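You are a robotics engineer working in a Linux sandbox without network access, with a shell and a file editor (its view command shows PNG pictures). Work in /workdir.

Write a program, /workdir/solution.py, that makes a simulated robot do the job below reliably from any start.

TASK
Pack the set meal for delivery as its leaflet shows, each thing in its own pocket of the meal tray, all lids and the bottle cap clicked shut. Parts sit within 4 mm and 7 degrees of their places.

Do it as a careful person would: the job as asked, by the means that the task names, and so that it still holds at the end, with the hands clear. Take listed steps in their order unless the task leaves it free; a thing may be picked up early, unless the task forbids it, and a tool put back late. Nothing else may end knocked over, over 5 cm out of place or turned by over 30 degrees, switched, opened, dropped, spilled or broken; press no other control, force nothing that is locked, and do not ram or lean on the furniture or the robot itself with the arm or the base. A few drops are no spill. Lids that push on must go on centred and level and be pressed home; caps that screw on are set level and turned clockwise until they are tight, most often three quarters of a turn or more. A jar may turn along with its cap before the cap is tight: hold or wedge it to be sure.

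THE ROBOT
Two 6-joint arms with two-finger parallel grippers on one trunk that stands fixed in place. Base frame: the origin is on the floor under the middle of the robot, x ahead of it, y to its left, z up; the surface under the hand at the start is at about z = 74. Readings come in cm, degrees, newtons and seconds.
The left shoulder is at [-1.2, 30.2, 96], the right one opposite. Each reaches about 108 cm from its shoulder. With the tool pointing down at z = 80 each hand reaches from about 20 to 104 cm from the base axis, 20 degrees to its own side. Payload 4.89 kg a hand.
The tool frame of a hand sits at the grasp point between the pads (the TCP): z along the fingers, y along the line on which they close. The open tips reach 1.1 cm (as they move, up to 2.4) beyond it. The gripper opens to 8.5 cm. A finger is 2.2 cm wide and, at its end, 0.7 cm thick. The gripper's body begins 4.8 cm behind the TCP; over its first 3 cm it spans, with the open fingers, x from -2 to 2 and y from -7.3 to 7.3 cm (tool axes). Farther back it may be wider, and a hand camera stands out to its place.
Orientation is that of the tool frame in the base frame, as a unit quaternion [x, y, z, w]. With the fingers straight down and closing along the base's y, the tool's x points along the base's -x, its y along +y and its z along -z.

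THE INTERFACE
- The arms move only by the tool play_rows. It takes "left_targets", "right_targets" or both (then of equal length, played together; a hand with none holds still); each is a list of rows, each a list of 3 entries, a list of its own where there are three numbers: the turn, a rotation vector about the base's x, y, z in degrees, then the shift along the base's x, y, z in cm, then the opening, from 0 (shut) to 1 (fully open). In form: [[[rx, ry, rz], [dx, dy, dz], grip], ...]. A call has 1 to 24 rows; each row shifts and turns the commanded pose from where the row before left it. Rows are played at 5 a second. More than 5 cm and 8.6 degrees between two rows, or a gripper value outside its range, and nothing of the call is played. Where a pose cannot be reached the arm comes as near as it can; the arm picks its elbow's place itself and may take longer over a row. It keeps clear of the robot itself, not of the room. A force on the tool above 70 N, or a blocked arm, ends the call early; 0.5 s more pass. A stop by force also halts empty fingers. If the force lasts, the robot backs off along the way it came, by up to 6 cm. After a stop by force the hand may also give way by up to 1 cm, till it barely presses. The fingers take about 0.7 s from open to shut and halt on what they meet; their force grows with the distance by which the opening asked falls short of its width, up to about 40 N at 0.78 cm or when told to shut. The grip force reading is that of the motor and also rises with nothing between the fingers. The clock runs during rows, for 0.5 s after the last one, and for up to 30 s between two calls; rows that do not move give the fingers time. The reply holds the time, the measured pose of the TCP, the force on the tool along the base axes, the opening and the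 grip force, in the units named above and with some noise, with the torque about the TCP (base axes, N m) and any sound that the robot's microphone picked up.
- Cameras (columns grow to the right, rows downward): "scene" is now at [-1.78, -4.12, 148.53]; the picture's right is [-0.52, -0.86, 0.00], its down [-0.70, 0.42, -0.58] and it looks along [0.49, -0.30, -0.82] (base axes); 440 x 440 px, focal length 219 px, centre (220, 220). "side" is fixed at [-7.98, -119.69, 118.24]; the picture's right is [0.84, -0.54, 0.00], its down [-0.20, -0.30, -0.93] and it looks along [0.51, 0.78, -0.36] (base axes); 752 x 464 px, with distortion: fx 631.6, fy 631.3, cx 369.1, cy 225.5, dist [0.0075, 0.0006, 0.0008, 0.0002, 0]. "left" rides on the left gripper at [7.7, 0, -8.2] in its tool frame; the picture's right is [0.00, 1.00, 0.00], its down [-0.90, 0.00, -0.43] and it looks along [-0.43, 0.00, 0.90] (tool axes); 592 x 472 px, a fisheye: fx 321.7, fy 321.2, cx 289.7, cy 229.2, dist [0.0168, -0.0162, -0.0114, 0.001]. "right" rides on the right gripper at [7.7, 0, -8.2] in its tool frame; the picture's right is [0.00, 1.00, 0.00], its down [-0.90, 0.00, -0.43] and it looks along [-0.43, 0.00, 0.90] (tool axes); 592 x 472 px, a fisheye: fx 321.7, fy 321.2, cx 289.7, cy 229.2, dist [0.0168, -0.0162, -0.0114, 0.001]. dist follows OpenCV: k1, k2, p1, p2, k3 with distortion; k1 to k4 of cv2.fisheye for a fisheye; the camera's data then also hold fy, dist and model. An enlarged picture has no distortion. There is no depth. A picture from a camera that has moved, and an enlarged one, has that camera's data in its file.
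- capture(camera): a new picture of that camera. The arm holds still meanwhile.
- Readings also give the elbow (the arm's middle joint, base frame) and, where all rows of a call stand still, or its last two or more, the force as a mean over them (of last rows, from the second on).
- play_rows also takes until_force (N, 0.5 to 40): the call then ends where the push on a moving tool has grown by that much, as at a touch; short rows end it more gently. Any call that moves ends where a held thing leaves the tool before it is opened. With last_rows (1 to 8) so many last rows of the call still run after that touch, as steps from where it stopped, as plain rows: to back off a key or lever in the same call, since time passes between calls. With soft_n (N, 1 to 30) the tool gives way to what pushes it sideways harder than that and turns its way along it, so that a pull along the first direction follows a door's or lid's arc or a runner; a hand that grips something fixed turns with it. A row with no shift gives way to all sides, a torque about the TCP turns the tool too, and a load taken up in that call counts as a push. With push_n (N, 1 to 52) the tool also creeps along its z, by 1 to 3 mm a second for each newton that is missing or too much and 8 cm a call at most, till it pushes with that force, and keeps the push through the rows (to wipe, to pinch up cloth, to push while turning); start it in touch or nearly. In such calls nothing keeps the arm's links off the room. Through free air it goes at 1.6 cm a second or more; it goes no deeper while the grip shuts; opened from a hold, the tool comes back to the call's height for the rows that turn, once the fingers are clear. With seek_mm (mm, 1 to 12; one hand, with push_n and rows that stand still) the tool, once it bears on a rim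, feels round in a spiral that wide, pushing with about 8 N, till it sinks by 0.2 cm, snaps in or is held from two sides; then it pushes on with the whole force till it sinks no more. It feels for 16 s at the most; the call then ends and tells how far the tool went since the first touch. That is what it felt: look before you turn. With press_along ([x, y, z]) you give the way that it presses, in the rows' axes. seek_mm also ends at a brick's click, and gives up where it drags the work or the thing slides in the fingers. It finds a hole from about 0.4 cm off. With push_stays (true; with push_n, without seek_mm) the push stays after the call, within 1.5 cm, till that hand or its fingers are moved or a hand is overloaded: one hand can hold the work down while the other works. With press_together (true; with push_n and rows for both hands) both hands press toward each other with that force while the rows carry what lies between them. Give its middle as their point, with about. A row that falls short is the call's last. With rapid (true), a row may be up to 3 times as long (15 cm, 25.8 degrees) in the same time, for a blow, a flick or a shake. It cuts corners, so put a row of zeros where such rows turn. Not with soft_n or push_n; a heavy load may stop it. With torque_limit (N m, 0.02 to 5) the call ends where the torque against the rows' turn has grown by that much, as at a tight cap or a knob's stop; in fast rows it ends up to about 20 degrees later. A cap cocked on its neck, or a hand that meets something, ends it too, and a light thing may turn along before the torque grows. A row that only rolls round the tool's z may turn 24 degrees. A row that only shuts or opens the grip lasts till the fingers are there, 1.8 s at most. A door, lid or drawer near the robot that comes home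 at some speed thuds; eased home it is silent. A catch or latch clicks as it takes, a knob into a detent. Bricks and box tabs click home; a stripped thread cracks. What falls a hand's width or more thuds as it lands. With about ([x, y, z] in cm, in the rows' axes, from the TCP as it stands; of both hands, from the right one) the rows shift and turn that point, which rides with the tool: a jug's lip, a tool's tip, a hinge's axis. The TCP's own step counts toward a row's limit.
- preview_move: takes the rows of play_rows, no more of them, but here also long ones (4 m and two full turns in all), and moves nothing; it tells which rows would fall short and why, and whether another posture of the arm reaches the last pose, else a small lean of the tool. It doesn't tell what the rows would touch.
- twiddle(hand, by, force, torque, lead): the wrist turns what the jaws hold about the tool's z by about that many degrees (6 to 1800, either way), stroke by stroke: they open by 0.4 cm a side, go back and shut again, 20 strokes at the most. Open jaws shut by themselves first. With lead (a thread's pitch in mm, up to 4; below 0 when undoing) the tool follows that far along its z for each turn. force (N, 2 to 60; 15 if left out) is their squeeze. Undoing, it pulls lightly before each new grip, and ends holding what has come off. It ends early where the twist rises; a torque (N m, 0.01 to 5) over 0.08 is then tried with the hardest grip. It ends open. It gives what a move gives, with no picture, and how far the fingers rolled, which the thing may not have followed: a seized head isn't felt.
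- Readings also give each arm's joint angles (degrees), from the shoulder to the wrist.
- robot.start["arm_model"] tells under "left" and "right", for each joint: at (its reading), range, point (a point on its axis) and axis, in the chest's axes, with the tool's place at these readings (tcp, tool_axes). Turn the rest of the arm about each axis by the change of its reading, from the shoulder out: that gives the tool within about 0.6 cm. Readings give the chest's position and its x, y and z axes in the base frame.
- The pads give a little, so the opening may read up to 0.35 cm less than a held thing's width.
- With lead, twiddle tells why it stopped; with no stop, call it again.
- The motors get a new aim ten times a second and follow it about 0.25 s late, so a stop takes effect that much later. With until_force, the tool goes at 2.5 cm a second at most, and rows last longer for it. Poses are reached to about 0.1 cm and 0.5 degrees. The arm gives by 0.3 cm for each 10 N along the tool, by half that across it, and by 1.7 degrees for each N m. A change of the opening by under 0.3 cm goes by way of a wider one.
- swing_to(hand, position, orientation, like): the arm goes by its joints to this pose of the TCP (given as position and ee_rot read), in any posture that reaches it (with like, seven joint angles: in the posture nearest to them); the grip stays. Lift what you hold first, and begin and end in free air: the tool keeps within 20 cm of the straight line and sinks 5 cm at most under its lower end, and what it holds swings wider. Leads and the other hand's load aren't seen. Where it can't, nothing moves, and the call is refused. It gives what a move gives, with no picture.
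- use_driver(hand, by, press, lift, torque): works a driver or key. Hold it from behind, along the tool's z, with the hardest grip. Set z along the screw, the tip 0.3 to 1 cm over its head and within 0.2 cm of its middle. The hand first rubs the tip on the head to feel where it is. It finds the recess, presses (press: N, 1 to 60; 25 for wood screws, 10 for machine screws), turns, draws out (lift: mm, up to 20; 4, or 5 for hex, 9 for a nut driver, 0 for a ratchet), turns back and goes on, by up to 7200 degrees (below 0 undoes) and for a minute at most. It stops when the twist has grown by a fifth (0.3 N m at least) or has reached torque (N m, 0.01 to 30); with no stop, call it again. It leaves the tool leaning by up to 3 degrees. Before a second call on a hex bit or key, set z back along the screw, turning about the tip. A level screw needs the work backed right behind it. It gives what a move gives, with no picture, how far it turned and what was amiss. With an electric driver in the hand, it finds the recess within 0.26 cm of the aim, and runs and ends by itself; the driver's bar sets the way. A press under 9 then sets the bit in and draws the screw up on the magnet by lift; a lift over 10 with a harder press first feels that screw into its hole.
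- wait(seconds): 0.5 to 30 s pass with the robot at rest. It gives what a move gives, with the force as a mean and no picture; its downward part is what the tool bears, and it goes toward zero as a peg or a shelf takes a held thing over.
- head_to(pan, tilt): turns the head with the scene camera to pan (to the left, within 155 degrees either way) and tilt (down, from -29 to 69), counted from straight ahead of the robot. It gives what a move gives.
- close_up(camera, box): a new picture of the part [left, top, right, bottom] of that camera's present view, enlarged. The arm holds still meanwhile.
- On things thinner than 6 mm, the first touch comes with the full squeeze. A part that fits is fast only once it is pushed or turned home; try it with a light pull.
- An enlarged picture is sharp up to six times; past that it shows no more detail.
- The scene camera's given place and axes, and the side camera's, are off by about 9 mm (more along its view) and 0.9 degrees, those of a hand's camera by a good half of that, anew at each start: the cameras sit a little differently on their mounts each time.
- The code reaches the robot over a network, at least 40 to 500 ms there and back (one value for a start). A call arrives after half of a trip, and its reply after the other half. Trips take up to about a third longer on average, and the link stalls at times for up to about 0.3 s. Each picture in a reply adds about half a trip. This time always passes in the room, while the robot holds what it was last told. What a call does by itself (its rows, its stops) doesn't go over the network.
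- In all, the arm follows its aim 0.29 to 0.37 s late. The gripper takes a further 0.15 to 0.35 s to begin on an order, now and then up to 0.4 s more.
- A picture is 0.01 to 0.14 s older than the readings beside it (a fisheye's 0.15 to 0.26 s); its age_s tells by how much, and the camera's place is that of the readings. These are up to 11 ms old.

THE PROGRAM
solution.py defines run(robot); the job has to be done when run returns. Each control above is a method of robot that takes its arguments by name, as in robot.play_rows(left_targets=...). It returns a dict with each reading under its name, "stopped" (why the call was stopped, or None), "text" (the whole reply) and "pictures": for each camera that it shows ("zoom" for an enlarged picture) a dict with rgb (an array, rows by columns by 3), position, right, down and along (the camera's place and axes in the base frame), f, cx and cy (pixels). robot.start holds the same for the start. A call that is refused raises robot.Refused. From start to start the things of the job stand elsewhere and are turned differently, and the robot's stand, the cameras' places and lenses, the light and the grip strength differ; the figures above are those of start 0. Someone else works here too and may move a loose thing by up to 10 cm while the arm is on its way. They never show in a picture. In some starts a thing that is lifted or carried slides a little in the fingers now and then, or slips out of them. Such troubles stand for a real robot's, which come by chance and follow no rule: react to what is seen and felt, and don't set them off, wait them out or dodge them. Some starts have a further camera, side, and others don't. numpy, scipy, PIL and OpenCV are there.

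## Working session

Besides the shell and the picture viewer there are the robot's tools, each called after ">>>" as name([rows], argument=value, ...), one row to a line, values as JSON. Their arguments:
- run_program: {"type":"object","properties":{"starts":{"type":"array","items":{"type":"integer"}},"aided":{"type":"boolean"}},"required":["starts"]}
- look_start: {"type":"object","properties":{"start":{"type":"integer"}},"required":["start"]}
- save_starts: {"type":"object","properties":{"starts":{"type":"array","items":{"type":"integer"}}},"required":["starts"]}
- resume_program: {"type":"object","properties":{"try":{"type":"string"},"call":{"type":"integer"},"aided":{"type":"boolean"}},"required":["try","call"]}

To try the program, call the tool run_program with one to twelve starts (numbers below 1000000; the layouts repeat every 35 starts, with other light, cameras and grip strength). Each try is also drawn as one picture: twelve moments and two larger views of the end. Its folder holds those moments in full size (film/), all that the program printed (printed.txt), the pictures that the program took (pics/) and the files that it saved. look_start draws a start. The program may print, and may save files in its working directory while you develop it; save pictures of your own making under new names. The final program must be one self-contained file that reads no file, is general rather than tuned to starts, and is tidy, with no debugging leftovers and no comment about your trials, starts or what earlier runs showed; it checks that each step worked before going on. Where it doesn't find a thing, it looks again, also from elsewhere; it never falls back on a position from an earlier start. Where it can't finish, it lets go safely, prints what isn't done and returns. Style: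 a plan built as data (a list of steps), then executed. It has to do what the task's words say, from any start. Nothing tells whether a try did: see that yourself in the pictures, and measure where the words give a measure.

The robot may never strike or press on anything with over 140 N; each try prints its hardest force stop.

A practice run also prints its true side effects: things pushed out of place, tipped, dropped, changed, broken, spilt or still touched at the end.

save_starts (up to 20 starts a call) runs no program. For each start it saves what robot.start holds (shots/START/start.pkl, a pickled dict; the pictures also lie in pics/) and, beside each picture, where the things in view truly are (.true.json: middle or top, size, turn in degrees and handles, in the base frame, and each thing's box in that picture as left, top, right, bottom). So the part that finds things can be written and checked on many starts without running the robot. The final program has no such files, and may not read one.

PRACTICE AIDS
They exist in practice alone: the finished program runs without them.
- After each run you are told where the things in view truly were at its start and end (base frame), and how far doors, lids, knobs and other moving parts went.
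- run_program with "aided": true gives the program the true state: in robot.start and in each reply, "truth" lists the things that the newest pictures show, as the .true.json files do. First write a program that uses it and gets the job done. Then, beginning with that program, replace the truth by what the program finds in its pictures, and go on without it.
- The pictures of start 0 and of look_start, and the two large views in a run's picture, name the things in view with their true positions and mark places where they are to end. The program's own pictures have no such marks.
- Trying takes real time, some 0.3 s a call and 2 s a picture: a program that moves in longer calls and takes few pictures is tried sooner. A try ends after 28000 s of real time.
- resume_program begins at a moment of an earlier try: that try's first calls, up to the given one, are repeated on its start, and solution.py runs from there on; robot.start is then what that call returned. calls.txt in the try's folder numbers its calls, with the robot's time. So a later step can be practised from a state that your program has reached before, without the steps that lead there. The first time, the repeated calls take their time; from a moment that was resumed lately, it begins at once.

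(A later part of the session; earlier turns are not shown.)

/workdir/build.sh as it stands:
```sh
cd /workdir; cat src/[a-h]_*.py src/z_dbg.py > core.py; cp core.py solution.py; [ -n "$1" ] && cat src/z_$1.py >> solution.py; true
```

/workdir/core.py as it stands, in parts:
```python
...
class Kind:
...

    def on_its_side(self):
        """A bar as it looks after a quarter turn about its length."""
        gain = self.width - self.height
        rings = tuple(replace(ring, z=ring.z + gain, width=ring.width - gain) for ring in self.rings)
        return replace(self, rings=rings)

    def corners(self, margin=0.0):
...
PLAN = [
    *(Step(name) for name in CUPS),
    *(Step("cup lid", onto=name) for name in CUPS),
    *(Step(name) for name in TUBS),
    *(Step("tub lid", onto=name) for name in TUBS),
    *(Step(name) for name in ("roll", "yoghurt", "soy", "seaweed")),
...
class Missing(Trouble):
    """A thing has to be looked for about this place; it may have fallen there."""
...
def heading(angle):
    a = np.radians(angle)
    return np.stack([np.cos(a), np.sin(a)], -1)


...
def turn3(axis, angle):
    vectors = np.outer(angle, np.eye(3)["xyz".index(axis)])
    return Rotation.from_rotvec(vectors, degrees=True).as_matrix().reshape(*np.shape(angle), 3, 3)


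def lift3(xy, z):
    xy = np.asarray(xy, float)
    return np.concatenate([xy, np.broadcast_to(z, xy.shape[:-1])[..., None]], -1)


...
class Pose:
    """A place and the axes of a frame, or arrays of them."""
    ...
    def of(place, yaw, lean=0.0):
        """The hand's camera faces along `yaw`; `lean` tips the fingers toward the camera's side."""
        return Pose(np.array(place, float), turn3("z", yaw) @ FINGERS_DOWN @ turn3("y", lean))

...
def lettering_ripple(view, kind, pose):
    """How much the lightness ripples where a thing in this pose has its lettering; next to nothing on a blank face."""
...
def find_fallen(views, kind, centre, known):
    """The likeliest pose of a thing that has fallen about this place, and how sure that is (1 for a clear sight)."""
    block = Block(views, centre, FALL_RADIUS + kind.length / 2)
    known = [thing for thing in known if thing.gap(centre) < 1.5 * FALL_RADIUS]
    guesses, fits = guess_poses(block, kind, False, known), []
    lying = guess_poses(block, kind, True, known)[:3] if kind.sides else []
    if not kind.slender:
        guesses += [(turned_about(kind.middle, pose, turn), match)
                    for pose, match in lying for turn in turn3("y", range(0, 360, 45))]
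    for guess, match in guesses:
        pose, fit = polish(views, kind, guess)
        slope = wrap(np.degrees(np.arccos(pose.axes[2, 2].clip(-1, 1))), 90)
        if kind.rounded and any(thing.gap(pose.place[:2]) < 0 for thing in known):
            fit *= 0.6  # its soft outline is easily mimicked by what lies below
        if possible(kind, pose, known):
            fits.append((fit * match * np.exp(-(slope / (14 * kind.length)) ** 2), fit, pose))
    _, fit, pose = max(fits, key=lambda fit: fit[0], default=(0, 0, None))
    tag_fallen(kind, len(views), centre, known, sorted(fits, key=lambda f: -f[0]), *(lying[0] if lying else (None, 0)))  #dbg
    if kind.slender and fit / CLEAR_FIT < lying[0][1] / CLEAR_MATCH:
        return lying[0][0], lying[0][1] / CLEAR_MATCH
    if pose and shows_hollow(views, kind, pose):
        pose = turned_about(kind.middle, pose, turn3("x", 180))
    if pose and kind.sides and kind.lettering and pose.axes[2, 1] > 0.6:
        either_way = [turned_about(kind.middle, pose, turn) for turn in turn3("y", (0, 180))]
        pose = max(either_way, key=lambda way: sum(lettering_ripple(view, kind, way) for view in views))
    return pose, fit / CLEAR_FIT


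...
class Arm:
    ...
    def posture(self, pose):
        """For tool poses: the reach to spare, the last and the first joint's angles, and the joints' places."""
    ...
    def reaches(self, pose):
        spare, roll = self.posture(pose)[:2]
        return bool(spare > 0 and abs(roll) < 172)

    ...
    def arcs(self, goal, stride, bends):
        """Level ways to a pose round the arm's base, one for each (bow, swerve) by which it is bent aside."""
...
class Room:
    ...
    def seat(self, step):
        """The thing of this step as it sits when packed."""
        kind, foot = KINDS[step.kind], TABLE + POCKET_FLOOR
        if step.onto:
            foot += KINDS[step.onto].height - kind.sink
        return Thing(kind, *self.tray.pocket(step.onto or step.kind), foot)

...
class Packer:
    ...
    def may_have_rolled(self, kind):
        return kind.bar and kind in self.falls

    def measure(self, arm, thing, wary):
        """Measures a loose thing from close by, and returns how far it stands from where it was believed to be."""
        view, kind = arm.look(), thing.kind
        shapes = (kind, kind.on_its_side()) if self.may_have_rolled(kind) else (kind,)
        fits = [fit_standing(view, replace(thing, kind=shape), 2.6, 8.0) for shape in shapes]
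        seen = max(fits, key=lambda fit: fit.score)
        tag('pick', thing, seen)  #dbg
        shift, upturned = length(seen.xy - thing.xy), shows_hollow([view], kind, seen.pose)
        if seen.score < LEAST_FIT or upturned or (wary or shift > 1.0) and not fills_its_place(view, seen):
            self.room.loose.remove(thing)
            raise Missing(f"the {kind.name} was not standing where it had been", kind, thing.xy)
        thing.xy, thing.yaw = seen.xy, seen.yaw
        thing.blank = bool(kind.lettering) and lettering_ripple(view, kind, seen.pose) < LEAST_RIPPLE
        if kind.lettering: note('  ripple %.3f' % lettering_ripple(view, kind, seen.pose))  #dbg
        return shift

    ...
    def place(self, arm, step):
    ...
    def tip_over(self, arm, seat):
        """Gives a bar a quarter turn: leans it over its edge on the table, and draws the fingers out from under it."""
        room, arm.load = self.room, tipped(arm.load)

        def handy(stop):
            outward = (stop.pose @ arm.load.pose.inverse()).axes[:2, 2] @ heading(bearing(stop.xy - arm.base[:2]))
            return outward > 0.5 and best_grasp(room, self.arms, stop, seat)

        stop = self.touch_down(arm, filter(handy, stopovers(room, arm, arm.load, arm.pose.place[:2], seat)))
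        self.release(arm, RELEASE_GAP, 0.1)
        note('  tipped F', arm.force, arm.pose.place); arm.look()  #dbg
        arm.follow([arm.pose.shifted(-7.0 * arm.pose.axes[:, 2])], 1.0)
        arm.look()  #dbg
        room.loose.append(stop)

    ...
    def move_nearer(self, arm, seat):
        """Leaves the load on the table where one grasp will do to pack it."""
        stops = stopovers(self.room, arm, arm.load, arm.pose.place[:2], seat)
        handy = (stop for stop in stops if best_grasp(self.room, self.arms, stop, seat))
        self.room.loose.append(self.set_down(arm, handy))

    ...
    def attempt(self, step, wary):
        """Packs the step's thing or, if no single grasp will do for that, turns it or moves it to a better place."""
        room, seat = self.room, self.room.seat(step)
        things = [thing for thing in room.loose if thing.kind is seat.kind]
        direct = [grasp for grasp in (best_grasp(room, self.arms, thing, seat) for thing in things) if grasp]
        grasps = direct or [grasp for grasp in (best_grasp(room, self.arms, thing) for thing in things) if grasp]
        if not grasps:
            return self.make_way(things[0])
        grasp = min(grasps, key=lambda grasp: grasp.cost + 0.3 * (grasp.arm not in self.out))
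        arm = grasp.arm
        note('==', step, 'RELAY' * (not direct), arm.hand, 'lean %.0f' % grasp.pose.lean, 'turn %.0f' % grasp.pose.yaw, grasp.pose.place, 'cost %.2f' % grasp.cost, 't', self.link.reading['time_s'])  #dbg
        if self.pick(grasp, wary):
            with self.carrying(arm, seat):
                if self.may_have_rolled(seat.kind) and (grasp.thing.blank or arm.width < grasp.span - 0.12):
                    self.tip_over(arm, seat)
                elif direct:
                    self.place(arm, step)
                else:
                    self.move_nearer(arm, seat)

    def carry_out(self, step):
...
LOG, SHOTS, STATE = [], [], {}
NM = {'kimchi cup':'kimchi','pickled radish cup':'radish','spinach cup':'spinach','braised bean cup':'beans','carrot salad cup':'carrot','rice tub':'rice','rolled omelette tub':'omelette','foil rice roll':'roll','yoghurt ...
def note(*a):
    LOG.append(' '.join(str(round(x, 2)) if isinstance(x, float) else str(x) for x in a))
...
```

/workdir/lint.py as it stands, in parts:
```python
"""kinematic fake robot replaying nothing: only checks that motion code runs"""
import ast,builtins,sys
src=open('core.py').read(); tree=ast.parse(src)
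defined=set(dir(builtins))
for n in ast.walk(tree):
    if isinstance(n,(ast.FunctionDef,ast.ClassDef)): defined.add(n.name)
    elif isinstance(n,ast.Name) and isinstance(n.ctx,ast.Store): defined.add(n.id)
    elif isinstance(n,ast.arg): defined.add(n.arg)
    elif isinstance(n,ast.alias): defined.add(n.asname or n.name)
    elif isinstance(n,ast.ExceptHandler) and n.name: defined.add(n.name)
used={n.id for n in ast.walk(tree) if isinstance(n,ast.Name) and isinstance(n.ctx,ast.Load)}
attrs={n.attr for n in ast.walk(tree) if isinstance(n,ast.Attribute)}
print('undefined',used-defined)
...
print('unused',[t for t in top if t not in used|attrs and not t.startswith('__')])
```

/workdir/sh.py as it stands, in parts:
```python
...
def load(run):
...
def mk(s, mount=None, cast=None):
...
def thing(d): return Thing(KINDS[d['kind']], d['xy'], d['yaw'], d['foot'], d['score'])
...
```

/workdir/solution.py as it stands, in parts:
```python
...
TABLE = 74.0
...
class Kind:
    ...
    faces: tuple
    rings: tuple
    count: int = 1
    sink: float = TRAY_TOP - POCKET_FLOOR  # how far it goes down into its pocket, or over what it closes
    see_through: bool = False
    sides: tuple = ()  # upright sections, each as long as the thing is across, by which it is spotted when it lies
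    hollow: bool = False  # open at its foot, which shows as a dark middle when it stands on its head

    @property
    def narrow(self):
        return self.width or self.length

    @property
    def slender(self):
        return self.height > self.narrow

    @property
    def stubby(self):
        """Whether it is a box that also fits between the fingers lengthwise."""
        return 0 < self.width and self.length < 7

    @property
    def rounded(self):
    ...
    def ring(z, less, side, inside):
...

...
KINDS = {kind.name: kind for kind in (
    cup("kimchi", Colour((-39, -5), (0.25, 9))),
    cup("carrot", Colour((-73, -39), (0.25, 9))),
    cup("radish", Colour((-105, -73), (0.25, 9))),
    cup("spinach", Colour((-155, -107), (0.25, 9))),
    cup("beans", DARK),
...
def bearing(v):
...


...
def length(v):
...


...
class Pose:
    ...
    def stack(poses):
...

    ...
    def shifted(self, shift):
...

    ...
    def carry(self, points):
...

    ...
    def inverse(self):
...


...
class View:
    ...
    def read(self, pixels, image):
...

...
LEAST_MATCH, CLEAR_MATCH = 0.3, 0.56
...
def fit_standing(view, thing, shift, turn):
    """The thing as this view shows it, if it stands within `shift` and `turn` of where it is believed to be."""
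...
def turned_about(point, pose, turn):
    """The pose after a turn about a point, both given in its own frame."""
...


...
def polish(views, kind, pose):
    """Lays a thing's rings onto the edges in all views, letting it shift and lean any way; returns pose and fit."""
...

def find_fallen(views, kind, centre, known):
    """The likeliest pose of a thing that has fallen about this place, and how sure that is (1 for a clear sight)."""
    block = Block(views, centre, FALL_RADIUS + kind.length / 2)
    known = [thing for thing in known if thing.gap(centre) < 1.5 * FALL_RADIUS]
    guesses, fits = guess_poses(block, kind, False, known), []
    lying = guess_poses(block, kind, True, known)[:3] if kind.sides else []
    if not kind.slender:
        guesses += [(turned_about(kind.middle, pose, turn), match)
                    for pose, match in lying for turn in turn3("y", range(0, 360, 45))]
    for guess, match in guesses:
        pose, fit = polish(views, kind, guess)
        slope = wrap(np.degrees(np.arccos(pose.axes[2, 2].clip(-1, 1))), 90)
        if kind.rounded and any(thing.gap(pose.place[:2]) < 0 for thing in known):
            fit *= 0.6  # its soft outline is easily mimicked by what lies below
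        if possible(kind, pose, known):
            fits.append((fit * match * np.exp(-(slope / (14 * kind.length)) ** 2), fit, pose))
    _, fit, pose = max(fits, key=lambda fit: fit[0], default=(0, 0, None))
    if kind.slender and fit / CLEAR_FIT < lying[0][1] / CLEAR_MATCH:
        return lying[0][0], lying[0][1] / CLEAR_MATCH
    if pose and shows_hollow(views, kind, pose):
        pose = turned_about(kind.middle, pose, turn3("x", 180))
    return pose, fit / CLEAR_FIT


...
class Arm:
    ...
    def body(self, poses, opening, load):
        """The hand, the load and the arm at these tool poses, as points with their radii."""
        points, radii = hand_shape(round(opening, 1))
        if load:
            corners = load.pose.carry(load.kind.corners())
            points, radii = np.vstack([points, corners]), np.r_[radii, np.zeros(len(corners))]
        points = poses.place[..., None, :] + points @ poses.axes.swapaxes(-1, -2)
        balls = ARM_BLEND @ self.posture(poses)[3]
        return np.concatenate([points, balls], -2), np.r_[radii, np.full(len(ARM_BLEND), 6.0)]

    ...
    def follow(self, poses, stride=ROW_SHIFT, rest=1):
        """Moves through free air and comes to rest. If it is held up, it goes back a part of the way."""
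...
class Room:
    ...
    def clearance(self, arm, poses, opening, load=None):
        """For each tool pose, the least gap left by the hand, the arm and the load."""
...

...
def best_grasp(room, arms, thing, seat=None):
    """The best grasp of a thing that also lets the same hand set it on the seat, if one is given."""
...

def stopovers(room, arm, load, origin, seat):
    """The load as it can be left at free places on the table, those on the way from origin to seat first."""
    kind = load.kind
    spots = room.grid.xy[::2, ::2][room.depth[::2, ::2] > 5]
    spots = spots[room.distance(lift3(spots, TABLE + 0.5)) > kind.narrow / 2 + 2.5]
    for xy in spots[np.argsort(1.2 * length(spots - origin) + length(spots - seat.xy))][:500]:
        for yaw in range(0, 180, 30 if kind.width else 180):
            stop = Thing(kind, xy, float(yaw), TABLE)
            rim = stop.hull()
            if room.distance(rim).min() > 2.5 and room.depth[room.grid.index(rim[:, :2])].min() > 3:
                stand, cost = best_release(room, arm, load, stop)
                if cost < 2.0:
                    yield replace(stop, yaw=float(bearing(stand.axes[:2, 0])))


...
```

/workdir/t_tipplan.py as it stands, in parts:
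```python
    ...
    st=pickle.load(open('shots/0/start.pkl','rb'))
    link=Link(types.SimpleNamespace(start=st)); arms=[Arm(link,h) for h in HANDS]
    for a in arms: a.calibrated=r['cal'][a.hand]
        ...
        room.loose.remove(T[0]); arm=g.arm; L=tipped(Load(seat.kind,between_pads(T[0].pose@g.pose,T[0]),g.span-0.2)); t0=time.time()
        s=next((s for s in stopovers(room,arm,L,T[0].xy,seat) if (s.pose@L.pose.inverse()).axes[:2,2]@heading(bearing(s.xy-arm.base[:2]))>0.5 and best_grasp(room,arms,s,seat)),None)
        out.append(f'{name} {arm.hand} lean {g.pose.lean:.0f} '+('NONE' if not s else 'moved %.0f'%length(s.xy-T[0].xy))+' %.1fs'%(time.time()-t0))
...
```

View /tmp/a.png

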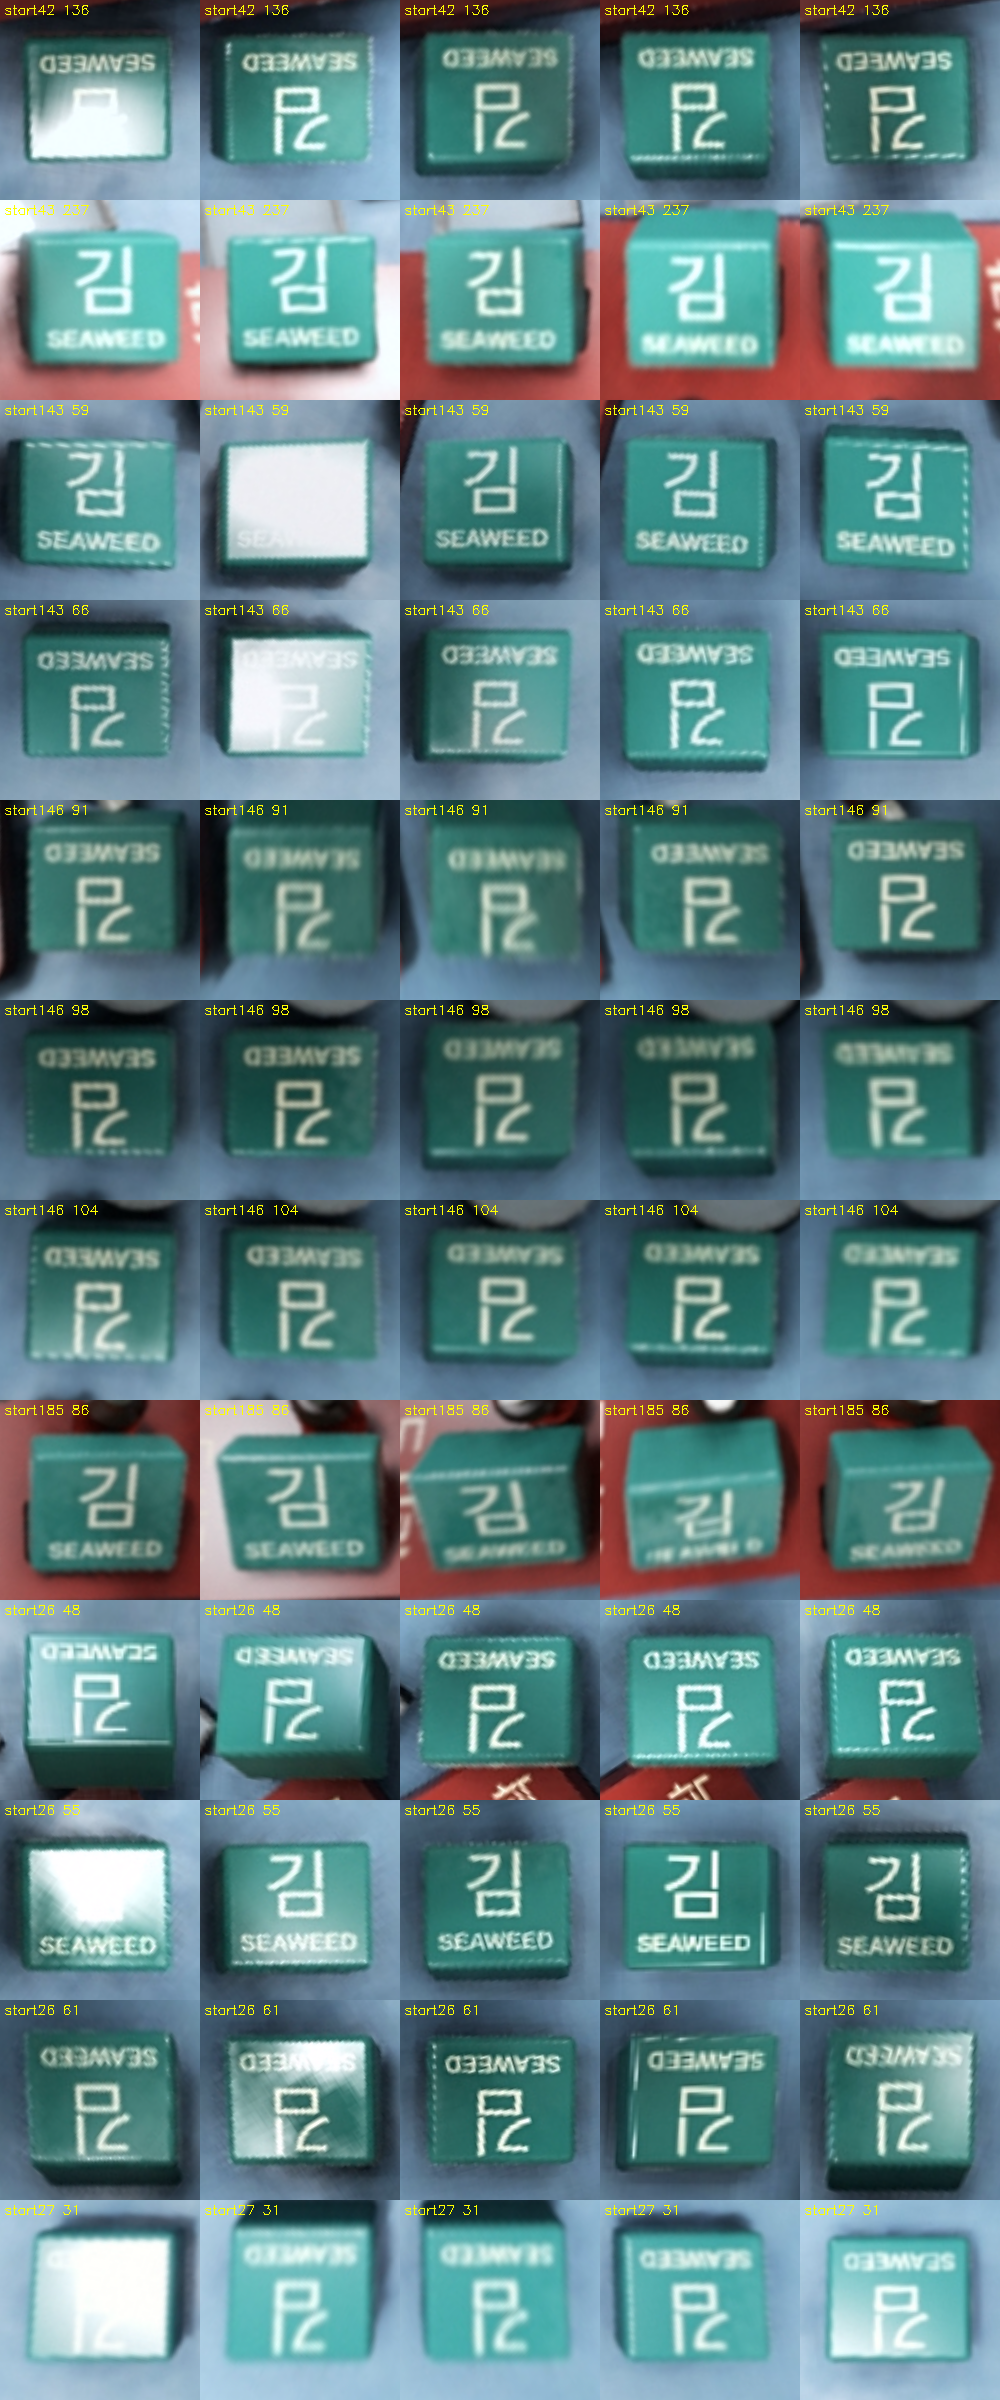

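```bash
cd /workdir && cat > src/z_prev.py <<'E'


def run(robot):
    p = Packer(robot); arm = p.arms[1]
    for radius in (42, 60, 78):
      for flip in (0, 180):
        out = []
        for d in range(0, 360, 30):
            xy = arm.base[:2] + radius * heading(-20)
            axes = Pose.of((0, 0, 0), -20 + d - 90 + flip).axes
            axes = max((axes @ turn3('x', s) for s in (57, -57)), key=lambda a: a[:2, 2] @ heading(-20 + d))
            goal = Pose(lift3(xy, 77.0), axes)
            spare, roll, swing, J = arm.posture(goal)
            if not arm.reaches(goal):
                out.append('%d:-' % d); continue
            mid = Pose.of(lift3(xy, 90.0), goal.yaw)
            poses = list(arm.arcs(mid, 40, np.zeros((1, 2)))[0])[::4] + [mid, goal]
            rows, last = [], arm.pose
            for pose in poses:
                rows.append([Rotation.from_matrix(pose.axes @ last.axes.T).as_rotvec(degrees=True).tolist(), (pose.place - last.place).tolist(), 0.3]); last = pose
            text = robot.preview_move(right_targets=rows)['text']
            if radius == 60 and d in (90, 270) and flip == 0: print(len(rows), text[:300])
            out.append('%d:%s z%.0f s%.1f' % (d, 'BAD' if 'short' in text and 'row %d' % len(rows) in text else 'ok', J[2, 2], axes[:, 2] @ (J[2] - J[1]) / 13.4))
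        print(radius, flip, ' | '.join(out))
E
sh build.sh prev
```

```text
(no output)
```

>>> run_program(starts=[0])

```text
start 0: the program ran to its end; ended at 10 s after 61 calls; force stops 0; side effects: none; picture: runs/037_start0/film.png
truly, at the start (base frame, cm): meal tray middle [50.9, -38.3, 74.8], turned -87.0 degrees; kimchi cup middle [72.1, -0.6, 75.9], turned 76.0 degrees; pickled radish cup middle [29.8, -22.5, 75.9], turned -156.0 degrees; spinach cup middle [57.5, -17.2, 75.9], turned 36.0 degrees; braised bean cup middle [39.6, -16.7, 75.9], turned 98.0 degrees; carrot salad cup middle [30.7, -40.5, 75.9], turned -179.0 degrees; rice tub middle [51.3, -62.1, 75.9], turned -84.0 degrees; rolled omelette tub middle [42.0, -75.1, 75.9], turned -93.0 degrees; foil rice roll middle [31.0, -59.5, 75.9], turned -114.0 degrees; yoghurt drink middle [40.8, -9.0, 77.7], turned -103.0 degrees; soy sauce bottle middle [51.3, -8.4, 76.5], turned 49.0 degrees; seaweed packet middle [34.1, -76.8, 76.2], turned 107.0 degrees; cutlery box middle [59.2, -72.0, 75.1], turned 96.0 degrees; round lid middle [48.8, -16.6, 74.5], turned -93.0 degrees; round lid middle [69.9, -9.4, 74.5], turned 56.0 degrees; round lid middle [59.1, -4.3, 74.5], turned -94.0 degrees
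truly, at the end (base frame, cm): meal tray middle [50.9, -38.3, 74.8], turned -87.0 degrees; kimchi cup middle [72.1, -0.6, 75.9], turned 76.0 degrees; pickled radish cup middle [29.8, -22.5, 75.9], turned -156.0 degrees; spinach cup middle [57.5, -17.2, 75.9], turned 36.0 degrees; braised bean cup middle [39.6, -16.7, 75.9], turned 98.0 degrees; carrot salad cup middle [30.7, -40.5, 75.9], turned -179.0 degrees; rice tub middle [51.3, -62.1, 75.9], turned -84.0 degrees; rolled omelette tub middle [42.0, -75.1, 75.9], turned -93.0 degrees; foil rice roll middle [31.0, -59.5, 75.9], turned -114.0 degrees; yoghurt drink middle [40.8, -9.0, 77.7], turned -103.0 degrees; soy sauce bottle middle [51.3, -8.4, 76.5], turned 49.0 degrees; seaweed packet middle [34.1, -76.8, 76.2], turned 107.0 degrees; cutlery box middle [59.2, -72.0, 75.1], turned 96.0 degrees; round lid middle [48.8, -16.6, 74.5], turned -93.0 degrees; round lid middle [69.9, -9.4, 74.5], turned 56.0 degrees; round lid middle [59.1, -4.3, 74.5], turned -94.0 degrees
42 0 0:BAD z82 s0.5 | 30:- | 60:ok z95 s0.8 | 90:ok z97 s0.6 | 120:ok z98 s0.4 | 150:ok z99 s0.1 | 180:ok z99 s-0.2 | 210:ok z98 s-0.5 | 240:ok z97 s-0.7 | 270:BAD z93 s-0.8 | 300:ok z85 s-0.8 | 330:BAD z82 s-0.3
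42 180 0:BAD z82 s0.5 | 30:- | 60:BAD z95 s0.8 | 90:ok z97 s0.6 | 120:ok z98 s0.4 | 150:ok z99 s0.1 | 180:ok z99 s-0.2 | 210:ok z98 s-0.5 | 240:ok z97 s-0.7 | 270:ok z93 s-0.8 | 300:ok z85 s-0.8 | 330:BAD z82 s-0.3
3 every row is in reach
9 right hand would fall short: row 9 (row 9: joint 6 at its end (1 is at the shoulder); short by 7.4 cm and 32.0 degrees; another posture of the arm reaches the last pose)
60 0 0:ok z82 s0.3 | 30:ok z84 s0.7 | 60:ok z91 s0.8 | 90:ok z96 s0.7 | 120:ok z98 s0.5 | 150:ok z99 s0.2 | 180:ok z99 s-0.1 | 210:ok z98 s-0.4 | 240:ok z97 s-0.7 | 270:BAD z92 s-0.8 | 300:ok z85 s-0.8 | 330:ok z82 s-0.4
60 180 0:ok z82 s0.3 | 30:ok z84 s0.7 | 60:- | 90:ok z96 s0.7 | 120:ok z98 s0.5 | 150:ok z99 s0.2 | 180:ok z99 s-0.1 | 210:ok z98 s-0.4 | 240:ok z97 s-0.7 | 270:ok z92 s-0.8 | 300:ok z85 s-0.8 | 330:ok z82 s-0.4
78 0 0:ok z82 s0.2 | 30:ok z83 s0.7 | 60:ok z89 s0.8 | 90:ok z96 s0.8 | 120:- | 150:- | 180:- | 210:- | 240:ok z97 s-0.7 | 270:BAD z92 s-0.8 | 300:ok z85 s-0.8 | 330:ok z82 s-0.4
78 180 0:ok z82 s0.2 | 30:ok z83 s0.7 | 60:ok z89 s0.8 | 90:ok z96 s0.8 | 120:- | 150:- | 180:- | 210:- | 240:ok z97 s-0.7 | 270:ok z92 s-0.8 | 300:ok z85 s-0.8 | 330:ok z82 s-0.4
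```

```bash
cd /workdir && cp old/final_031.py solution.py; for k in roll cutlery; do echo $k; cat runs/0[123]*/log.txt | awk -v k=$k '/^==/{cur=$2} /^  gripped/{if(cur==k) print $2}' | sort -n | uniq -c | tr '\n' ' '; echo;  for f in runs/*/log.txt; do grep -H -A1 "fallen #.* $k " $f | grep truth | sed 's/runs.//; s/.log.txt-//; s/ *truth//' ; done | awk '{print $1,$4,$5}' | uniq | tr '\n' ';'; echo; done; sed -n 185,200p src/b_geom.py; cat /tmp/e1.py | head -8
```

```text
roll
      1 3.78       3 3.97       5 3.98      17 3.99      31 4.0      15 4.01       8 4.02       3 4.03       1 4.14 
016_start40 76.0], 48,;016_start40 77.3], 77,;016_start42 77.5], 0,;016_start43 75.9], 0,;022_start107 75.9], 0,;022_start117 75.9], 180,;029_start213 77.1], 23,;029_start213 75.9], 0,;029_start219 76.7], 10,;029_start219 75.9], 0,;029_start90 75.9], 0,;029_start91 77.1], 20,;029_start91 75.9], 0,;036_start26 75.9], 0,;036_start27 75.9], 0,;036_start31 75.9], 0,;036_start33 75.9], 0,;036_start34 75.9], 0,;
cutlery
      1 2.18       2 2.21       1 2.22       2 2.36       7 2.37      12 2.38      15 2.39      18 2.4      19 2.41      12 2.42       1 2.43       2 2.44       2 2.45       1 2.53       1 2.56       1 4.07 
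016_start38 75.1], 0,;016_start40 75.1], 0,;016_start41 75.1], 0,;021_start150 75.1], 0,;022_start110 75.1], 0,;022_start116 75.1], 0,;028_start58 75.1], 0,;028_start59 75.1], 0,;029_start213 76.0], 6,;029_start213 75.1], 0,;029_start219 75.1], 0,;029_start90 75.1], 0,;029_start91 75.1], 0,;036_start26 75.2], 90,;036_start26 75.1], 0,;036_start27 75.1], 0,;036_start31 75.2], 90,;036_start33 75.2], 90,;036_start34 75.1], 0,;
    """Points spread over the surface of a box."""
    axes = [np.linspace(a, b, int(np.ceil((b - a) / step)) + 1) for a, b in zip(low, high)]
    points = np.stack(np.meshgrid(*axes), -1).reshape(-1, 3)
    return points[(np.isclose(points, low) | np.isclose(points, high)).any(1)]


@cache
def hand_shape(opening):
    """The hand as points and radii in the tool frame: the gripper's skin, then balls for its body and camera."""
    skin = np.vstack([box_points(low, high, 1.15 if high[2] > -1.5 else 2.2) for low, high in gripper_boxes(opening)])
    balls = np.array([(0, 0, -11, 4.8), (0, 0, -15, 4.8), (0, 0, -19, 4.8), (8.0, 0, -9.6, 3.0), (4.5, 0, -12, 3.0)])
    return np.vstack([skin, balls[:, :3]]), np.r_[np.zeros(len(skin)), balls[:, 3]]


# Weights that spread balls along the arm, from the elbow over the wrist's joints.
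ARM_BLEND = np.vstack([np.linspace(np.eye(4)[k], np.eye(4)[k + 1], count + 1)[1:] for k, count in enumerate((8, 3, 2))])
def rep(f,a,b):
    p='/workdir/src/'+f+'.py'; s=open(p).read(); assert s.count(a)==1,(f,a,s.count(a)); open(p,'w').write(s.replace(a,b))
rep('a_head','''when it stands on its head

''','''when it stands on its head
    lettering: tuple = ()  # a printed strip along it: its length, and the (y, z) of its two borders

''')
```

```bash
cd /workdir && cat > /tmp/e2.py <<'E'
def rep(f,a,b):
    p='/workdir/src/'+f+'.py'; s=open(p).read(); assert s.count(a)==1,(f,a,s.count(a)); open(p,'w').write(s.replace(a,b))
rep('b_geom','''# Weights that spread balls along the arm, from the elbow over the wrist's joints.
ARM_BLEND = np.vstack([np.linspace(np.eye(4)[k], np.eye(4)[k + 1], count + 1)[1:] for k, count in enumerate((8, 3, 2))])
''','''# Weights that spread balls along the arm, from the elbow over the wrist's joints; the forearm's end is the thickest.
ARM_BLEND = np.vstack([np.linspace(np.eye(4)[k], np.eye(4)[k + 1], count + 1)[1:] for k, count in enumerate((8, 3, 2))])
ARM_RADII = np.where(ARM_BLEND[:, 1] == 1, 7.2, 6.0)
''')
rep('e_arm','np.full(len(ARM_BLEND), 6.0)','ARM_RADII')
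rep('a_head','''    def on_its_side(self):
        """A bar as it looks after a quarter turn about its length."""
        gain = self.width - self.height
        rings = tuple(replace(ring, z=ring.z + gain, width=ring.width - gain) for ring in self.rings)
        return replace(self, rings=rings)
''','''    @property
    def guises(self):
        """The thing and, if it is a bar, its looks after a quarter turn about its length."""
        gain = self.width - self.height
        rings = tuple(replace(ring, z=ring.z + gain, width=ring.width - gain) for ring in self.rings)
        return (self, replace(self, rings=rings)) if self.bar else (self,)
''')
rep('d_find2','''    for guess, match in guesses:
        pose, fit = polish(views, kind, guess)
''','''    for (guess, match), guise in product(guesses, kind.guises):
        pose, fit = polish(views, guise, guess)
''')
rep('d_find2','''        return lying[0][0], lying[0][1] / CLEAR_MATCH
''','''        return right_way_round(views, kind, lying[0][0]), lying[0][1] / CLEAR_MATCH
''')
rep('d_find2','''    if pose and kind.sides and kind.lettering and pose.axes[2, 1] > 0.6:
        either_way = [turned_about(kind.middle, pose, turn) for turn in turn3("y", (0, 180))]
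        pose = max(either_way, key=lambda way: sum(lettering_ripple(view, kind, way) for view in views))
''','')
rep('d_find2','''def find_fallen(''','''def right_way_round(views, kind, pose):
    """The pose of a lying thing, with head and foot swapped if its lettering says so."""
    if not kind.lettering:
        return pose
    ways = [turned_about(kind.middle, pose, turn) for turn in turn3("y", (0, 180))]
    return max(ways, key=lambda way: sum(lettering_ripple(view, kind, way) for view in views))


def find_fallen(''')
rep('g_plan','''def stopovers(''','''def drawn_back(tool):
    """The tool's pose once the fingers are out from under what they held."""
    return tool.shifted(-7.0 * tool.axes[:, 2])


def fit_for_tipping(room, arm, tool):
    """Whether the hand can lean into this pose and draw back from it, with its wrist well above the table."""
    poses = Pose.stack([tool, drawn_back(tool)])
    spare, roll, _, joints = arm.posture(poses)
    return (spare.min() > 1.0 and np.abs(roll).max() < 115 and joints[..., 2].min() > TABLE + 14
            and room.clearance(arm, poses, arm.width).min() > 0.3)


def stopovers(''')
rep('h_work','''        shapes = (kind, kind.on_its_side()) if self.may_have_rolled(kind) else (kind,)
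        fits = [fit_standing(view, replace(thing, kind=shape), 2.6, 8.0) for shape in shapes]
''','''        guises = kind.guises if self.may_have_rolled(kind) else (kind,)
        fits = [fit_standing(view, replace(thing, kind=guise), 2.6, 8.0) for guise in guises]
''')
rep('h_work','''            outward = (stop.pose @ arm.load.pose.inverse()).axes[:2, 2] @ heading(bearing(stop.xy - arm.base[:2]))
            return outward > 0.5 and best_grasp(room, self.arms, stop, seat)
''','''            tool = stop.pose @ arm.load.pose.inverse()
            return fit_for_tipping(room, arm, tool) and best_grasp(room, self.arms, stop, seat)
''')
rep('h_work','arm.follow([arm.pose.shifted(-7.0 * arm.pose.axes[:, 2])], 1.0)','arm.follow([drawn_back(arm.pose)], 1.0)')
E
python /tmp/e2.py && sh build.sh && python lint.py; cp old/final_031.py solution.py
sed -i 's/if (s.pose@L.pose.inverse()).axes\[:2,2\]@heading(bearing(s.xy-arm.base\[:2\]))>0.5 and/if fit_for_tipping(room,arm,s.pose@L.pose.inverse()) and/' t_tipplan.py
sed -i "s/    link=Link(types.SimpleNamespace(start=st));/    st['left_opening']=st['right_opening']=2.4\n    link=Link(types.SimpleNamespace(start=st));/" t_tipplan.py
(OPENBLAS_NUM_THREADS=1 timeout 400 python t_tipplan.py > /tmp/tip.txt 2>&1 &)
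cat > t_bar.py <<'E'
from sh import *
np.set_printoptions(precision=2,suppress=True,linewidth=190)
import glob,time
for run in ('036_start26','036_start31','036_start33','029_start213','029_start219','029_start91'):
    S=load(run)['shots']; c=0
    for i,s in enumerate(S):
        for t in s['tags']:
            if t[0]=='fallen' and t[1] in (('cutlery',) if run<'036' and 0 or run>'036' else ('cutlery','roll')):
                c+=1
                if c>4: continue
                k=KINDS[t[1]]; V=[mk(x) for x in S[i-t[2]+1:i+1]]; t0=time.time()
                T=[q for x in S[i-4:i+1] for q in x['truth'] or [] if NM.get(q['name'])==t[1]]
                pose,sure=find_fallen(V,k,t[3],[thing(d) for d in t[4]])
                print(run,i,t[1],T and (T[0]['centre'],T[0]['tilt']),pose and (pose.carry(k.middle),round(np.degrees(np.arccos(pose.axes[2,2])))),round(sure,2),round(time.time()-t0),flush=True)
E
OPENBLAS_NUM_THREADS=1 timeout 400 python t_bar.py; cat /tmp/tip.txt
```

```text
undefined set()
unused []
036_start26 78 cutlery ([55.0, -31.7, 75.2], 90) (array([ 54.94, -31.78,  74.96]), 0) 2.02 9
036_start26 85 cutlery ([54.9, -31.5, 75.2], 90) (array([ 54.89, -31.64,  75.01]), 0) 2.01 9
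036_start26 92 cutlery ([55.0, -31.4, 75.2], 90) (array([ 54.95, -31.55,  74.99]), 0) 2.01 9
036_start26 98 cutlery ([56.4, -31.5, 75.2], 90) (array([ 56.32, -31.58,  74.99]), 1) 2.03 10
036_start31 48 cutlery ([71.0, 55.3, 75.2], 90) (array([71.05, 55.31, 75.05]), 1) 1.93 9
036_start31 55 cutlery ([69.1, 53.0, 75.2], 90) (array([69.15, 52.99, 75.09]), 1) 1.97 11
036_start31 62 cutlery ([69.0, 52.9, 75.2], 90) (array([68.97, 52.91, 75.07]), 1) 1.9 10
036_start31 68 cutlery ([69.0, 53.5, 75.2], 90) (array([69.03, 53.5 , 75.08]), 2) 1.97 10
036_start33 51 cutlery ([39.4, -81.2, 75.2], 90) (array([ 39.39, -81.13,  75.05]), 1) 1.93 13
036_start33 58 cutlery ([39.4, -81.4, 75.2], 90) (array([ 39.32, -81.31,  75.03]), 1) 1.89 12
036_start33 65 cutlery ([39.2, -81.5, 75.2], 90) (array([ 39.15, -81.37,  75.02]), 1) 1.89 12
036_start33 72 cutlery ([39.5, -81.4, 75.2], 90) (array([ 39.43, -81.31,  75.06]), 0) 1.95 11
029_start213 77 roll ([38.4, -47.1, 77.1], 23) (array([ 38.51, -46.92,  77.04]), 0) 1.5 9
029_start213 84 roll ([41.1, -30.0, 75.9], 0) (array([ 41.16, -29.83,  75.89]), 0) 1.22 10
029_start213 144 cutlery ([44.0, -71.1, 76.0], 6) (array([ 44.04, -70.97,  75.95]), 6) 2.01 10
029_start213 151 cutlery ([43.0, -69.0, 75.1], 0) (array([ 43.05, -68.87,  75.07]), 0) 2.03 10
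029_start219 75 roll ([60.6, -21.8, 76.7], 10) (array([ 60.57, -22.1 ,  76.26]), 3) 0.82 8
029_start219 86 roll ([60.6, -21.8, 76.7], 10) (array([ 60.51, -21.98,  76.79]), 8) 0.97 9
029_start219 93 roll ([61.5, -23.5, 75.9], 0) (array([ 61.35, -23.55,  75.81]), 2) 0.99 9
029_start219 124 cutlery ([83.4, -36.5, 75.1], 0) (array([ 83.31, -36.64,  75.03]), 1) 1.97 10
029_start91 114 roll ([52.2, -30.9, 77.1], 20) (array([ 52.16, -31.14,  77.17]), 0) 1.02 9
029_start91 121 roll ([49.3, -23.3, 75.9], 0) (array([ 49.27, -23.41,  75.87]), 0) 1.48 9
029_start91 217 cutlery ([56.4, -65.7, 75.1], 0) (array([ 56.38, -65.76,  75.08]), 0) 2.12 11
34 ['roll right lean 0 moved 5 0.0s', 'cutlery right lean 30 moved 32 1.0s']
33 ['roll right lean 0 moved 3 0.0s', 'cutlery right lean 0 moved 8 0.1s']
31 ['roll left lean 0 moved 26 0.1s', 'cutlery right lean 48 NONE 3.0s']
27 ['roll right lean 0 moved 1 0.0s', 'cutlery right lean 0 moved 3 0.1s']
26 ['roll right lean 0 moved 4 0.0s', 'cutlery right lean 0 moved 6 0.1s']
32 ['roll right lean 0 moved 3 0.0s', 'cutlery right lean 22 moved 6 0.1s']
21 ['roll right lean 0 moved 1 0.0s', 'cutlery right lean 0 moved 10 0.2s']
20 ['roll right lean 0 moved 5 0.0s', 'cutlery right lean 30 moved 24 1.3s']
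9 ['roll right lean 0 moved 2 0.0s', 'cutlery right lean 15 moved 20 0.7s']
3 ['roll right lean 0 moved 2 0.0s', 'cutlery right lean 0 moved 1 0.1s']
24 ['roll right lean 0 moved 3 0.0s', 'cutlery right lean 22 moved 8 0.3s']
23 ['roll right lean 0 moved 3 0.0s', 'cutlery right lean 30 moved 17 0.7s']
22 ['roll right lean 0 moved 3 0.0s', 'cutlery right lean 15 moved 1 0.1s']
17 ['roll left lean 0 moved 3 0.1s', 'cutlery left lean 30 moved 50 2.0s']
15 ['roll right lean 0 moved 2 0.0s', 'cutlery right lean 30 moved 14 0.6s']
8 ['roll right lean 0 moved 1 0.0s', 'cutlery right lean 0 moved 7 0.2s']
2 ['roll right lean 0 moved 8 0.0s', 'cutlery right lean 0 moved 22 0.9s']
19 ['roll right lean 0 moved 4 0.0s', 'cutlery right lean 22 moved 21 1.0s']
16 ['roll right lean 0 moved 5 0.0s', 'cutlery right lean 48 NONE 3.0s']
12 ['roll right lean 0 moved 3 0.0s', 'cutlery right lean 0 moved 14 0.2s']
11 ['roll right lean 0 moved 6 0.2s', 'cutlery right lean 22 moved 22 1.1s']
10 ['roll right lean 0 moved 1 0.0s', 'cutlery right lean 40 NONE 3.1s']
5 ['roll right lean 0 moved 0 0.0s', 'cutlery right lean 0 moved 20 0.9s']
13 ['roll right lean 0 moved 1 0.0s', 'cutlery right lean 0 moved 7 0.2s']
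6 ['roll right lean 0 moved 1 0.0s', 'cutlery right lean 0 moved 4 0.2s']
0 ['roll right lean 0 moved 1 0.0s', 'cutlery right lean 0 moved 1 0.1s']
1 ['roll right lean 0 moved 8 0.0s', 'cutlery right lean 0 moved 11 0.4s']
4 ['roll right lean 0 moved 3 0.0s', 'cutlery right lean 0 moved 14 0.5s']
7 ['roll right lean 0 moved 2 0.0s', 'cutlery right lean 0 moved 17 0.3s']
18 ['roll right lean 0 moved 0 0.0s', 'cutlery right lean 0 moved 11 0.2s']
14 ['roll right lean 0 moved 2 0.0s', 'cutlery right lean 0 moved 11 0.2s']
```

```bash
cd /workdir && cat > /tmp/e3.py <<'E'
def rep(f,a,b):
    p='/workdir/src/'+f+'.py'; s=open(p).read(); assert s.count(a)==1,(f,a,s.count(a)); open(p,'w').write(s.replace(a,b))
rep('h_work','''                if self.may_have_rolled(seat.kind) and (grasp.thing.blank or arm.width < grasp.span - 0.12):
                    self.tip_over(arm, seat)
                elif direct:
                    self.place(arm, step)
                else:
                    self.move_nearer(arm, seat)
''','''                if not direct:
                    self.move_nearer(arm, seat)
                elif self.may_have_rolled(seat.kind) and (grasp.thing.blank or arm.width < grasp.span - 0.12):
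                    self.tip_over(arm, seat)
                else:
                    self.place(arm, step)
''')
E
python /tmp/e3.py
cat > src/z_bar.py <<'E'


# practice only: lays things on their sides on purpose, to exercise the recovery
_wt, _aim = Packer.work_through, Packer.aim
LEFT = {'seaweed': 1, 'cutlery': 1}
def work_through(self, plan):
    _wt(self, [s for s in PLAN if s.kind in ('rice', 'omelette', 'roll', *LEFT)])
    note('DONE', [str(s) for s in self.room.done]); print(LOG[-1])
    self.room.done[:] = list(PLAN)
def aim(self, arm, step, nudge):
    if LEFT.get(step.kind, 0) <= 0 or arm.load.span > 3: return _aim(self, arm, step, nudge)
    LEFT[step.kind] -= 1
    self.tip_over(arm, self.room.seat(step)); t = self.room.loose.pop()
    raise Missing('LAID ' + step.kind, t.kind, t.xy, True)
Packer.work_through, Packer.aim = work_through, aim
E
sh build.sh bar; python lint.py
```

```text
undefined set()
unused []
```

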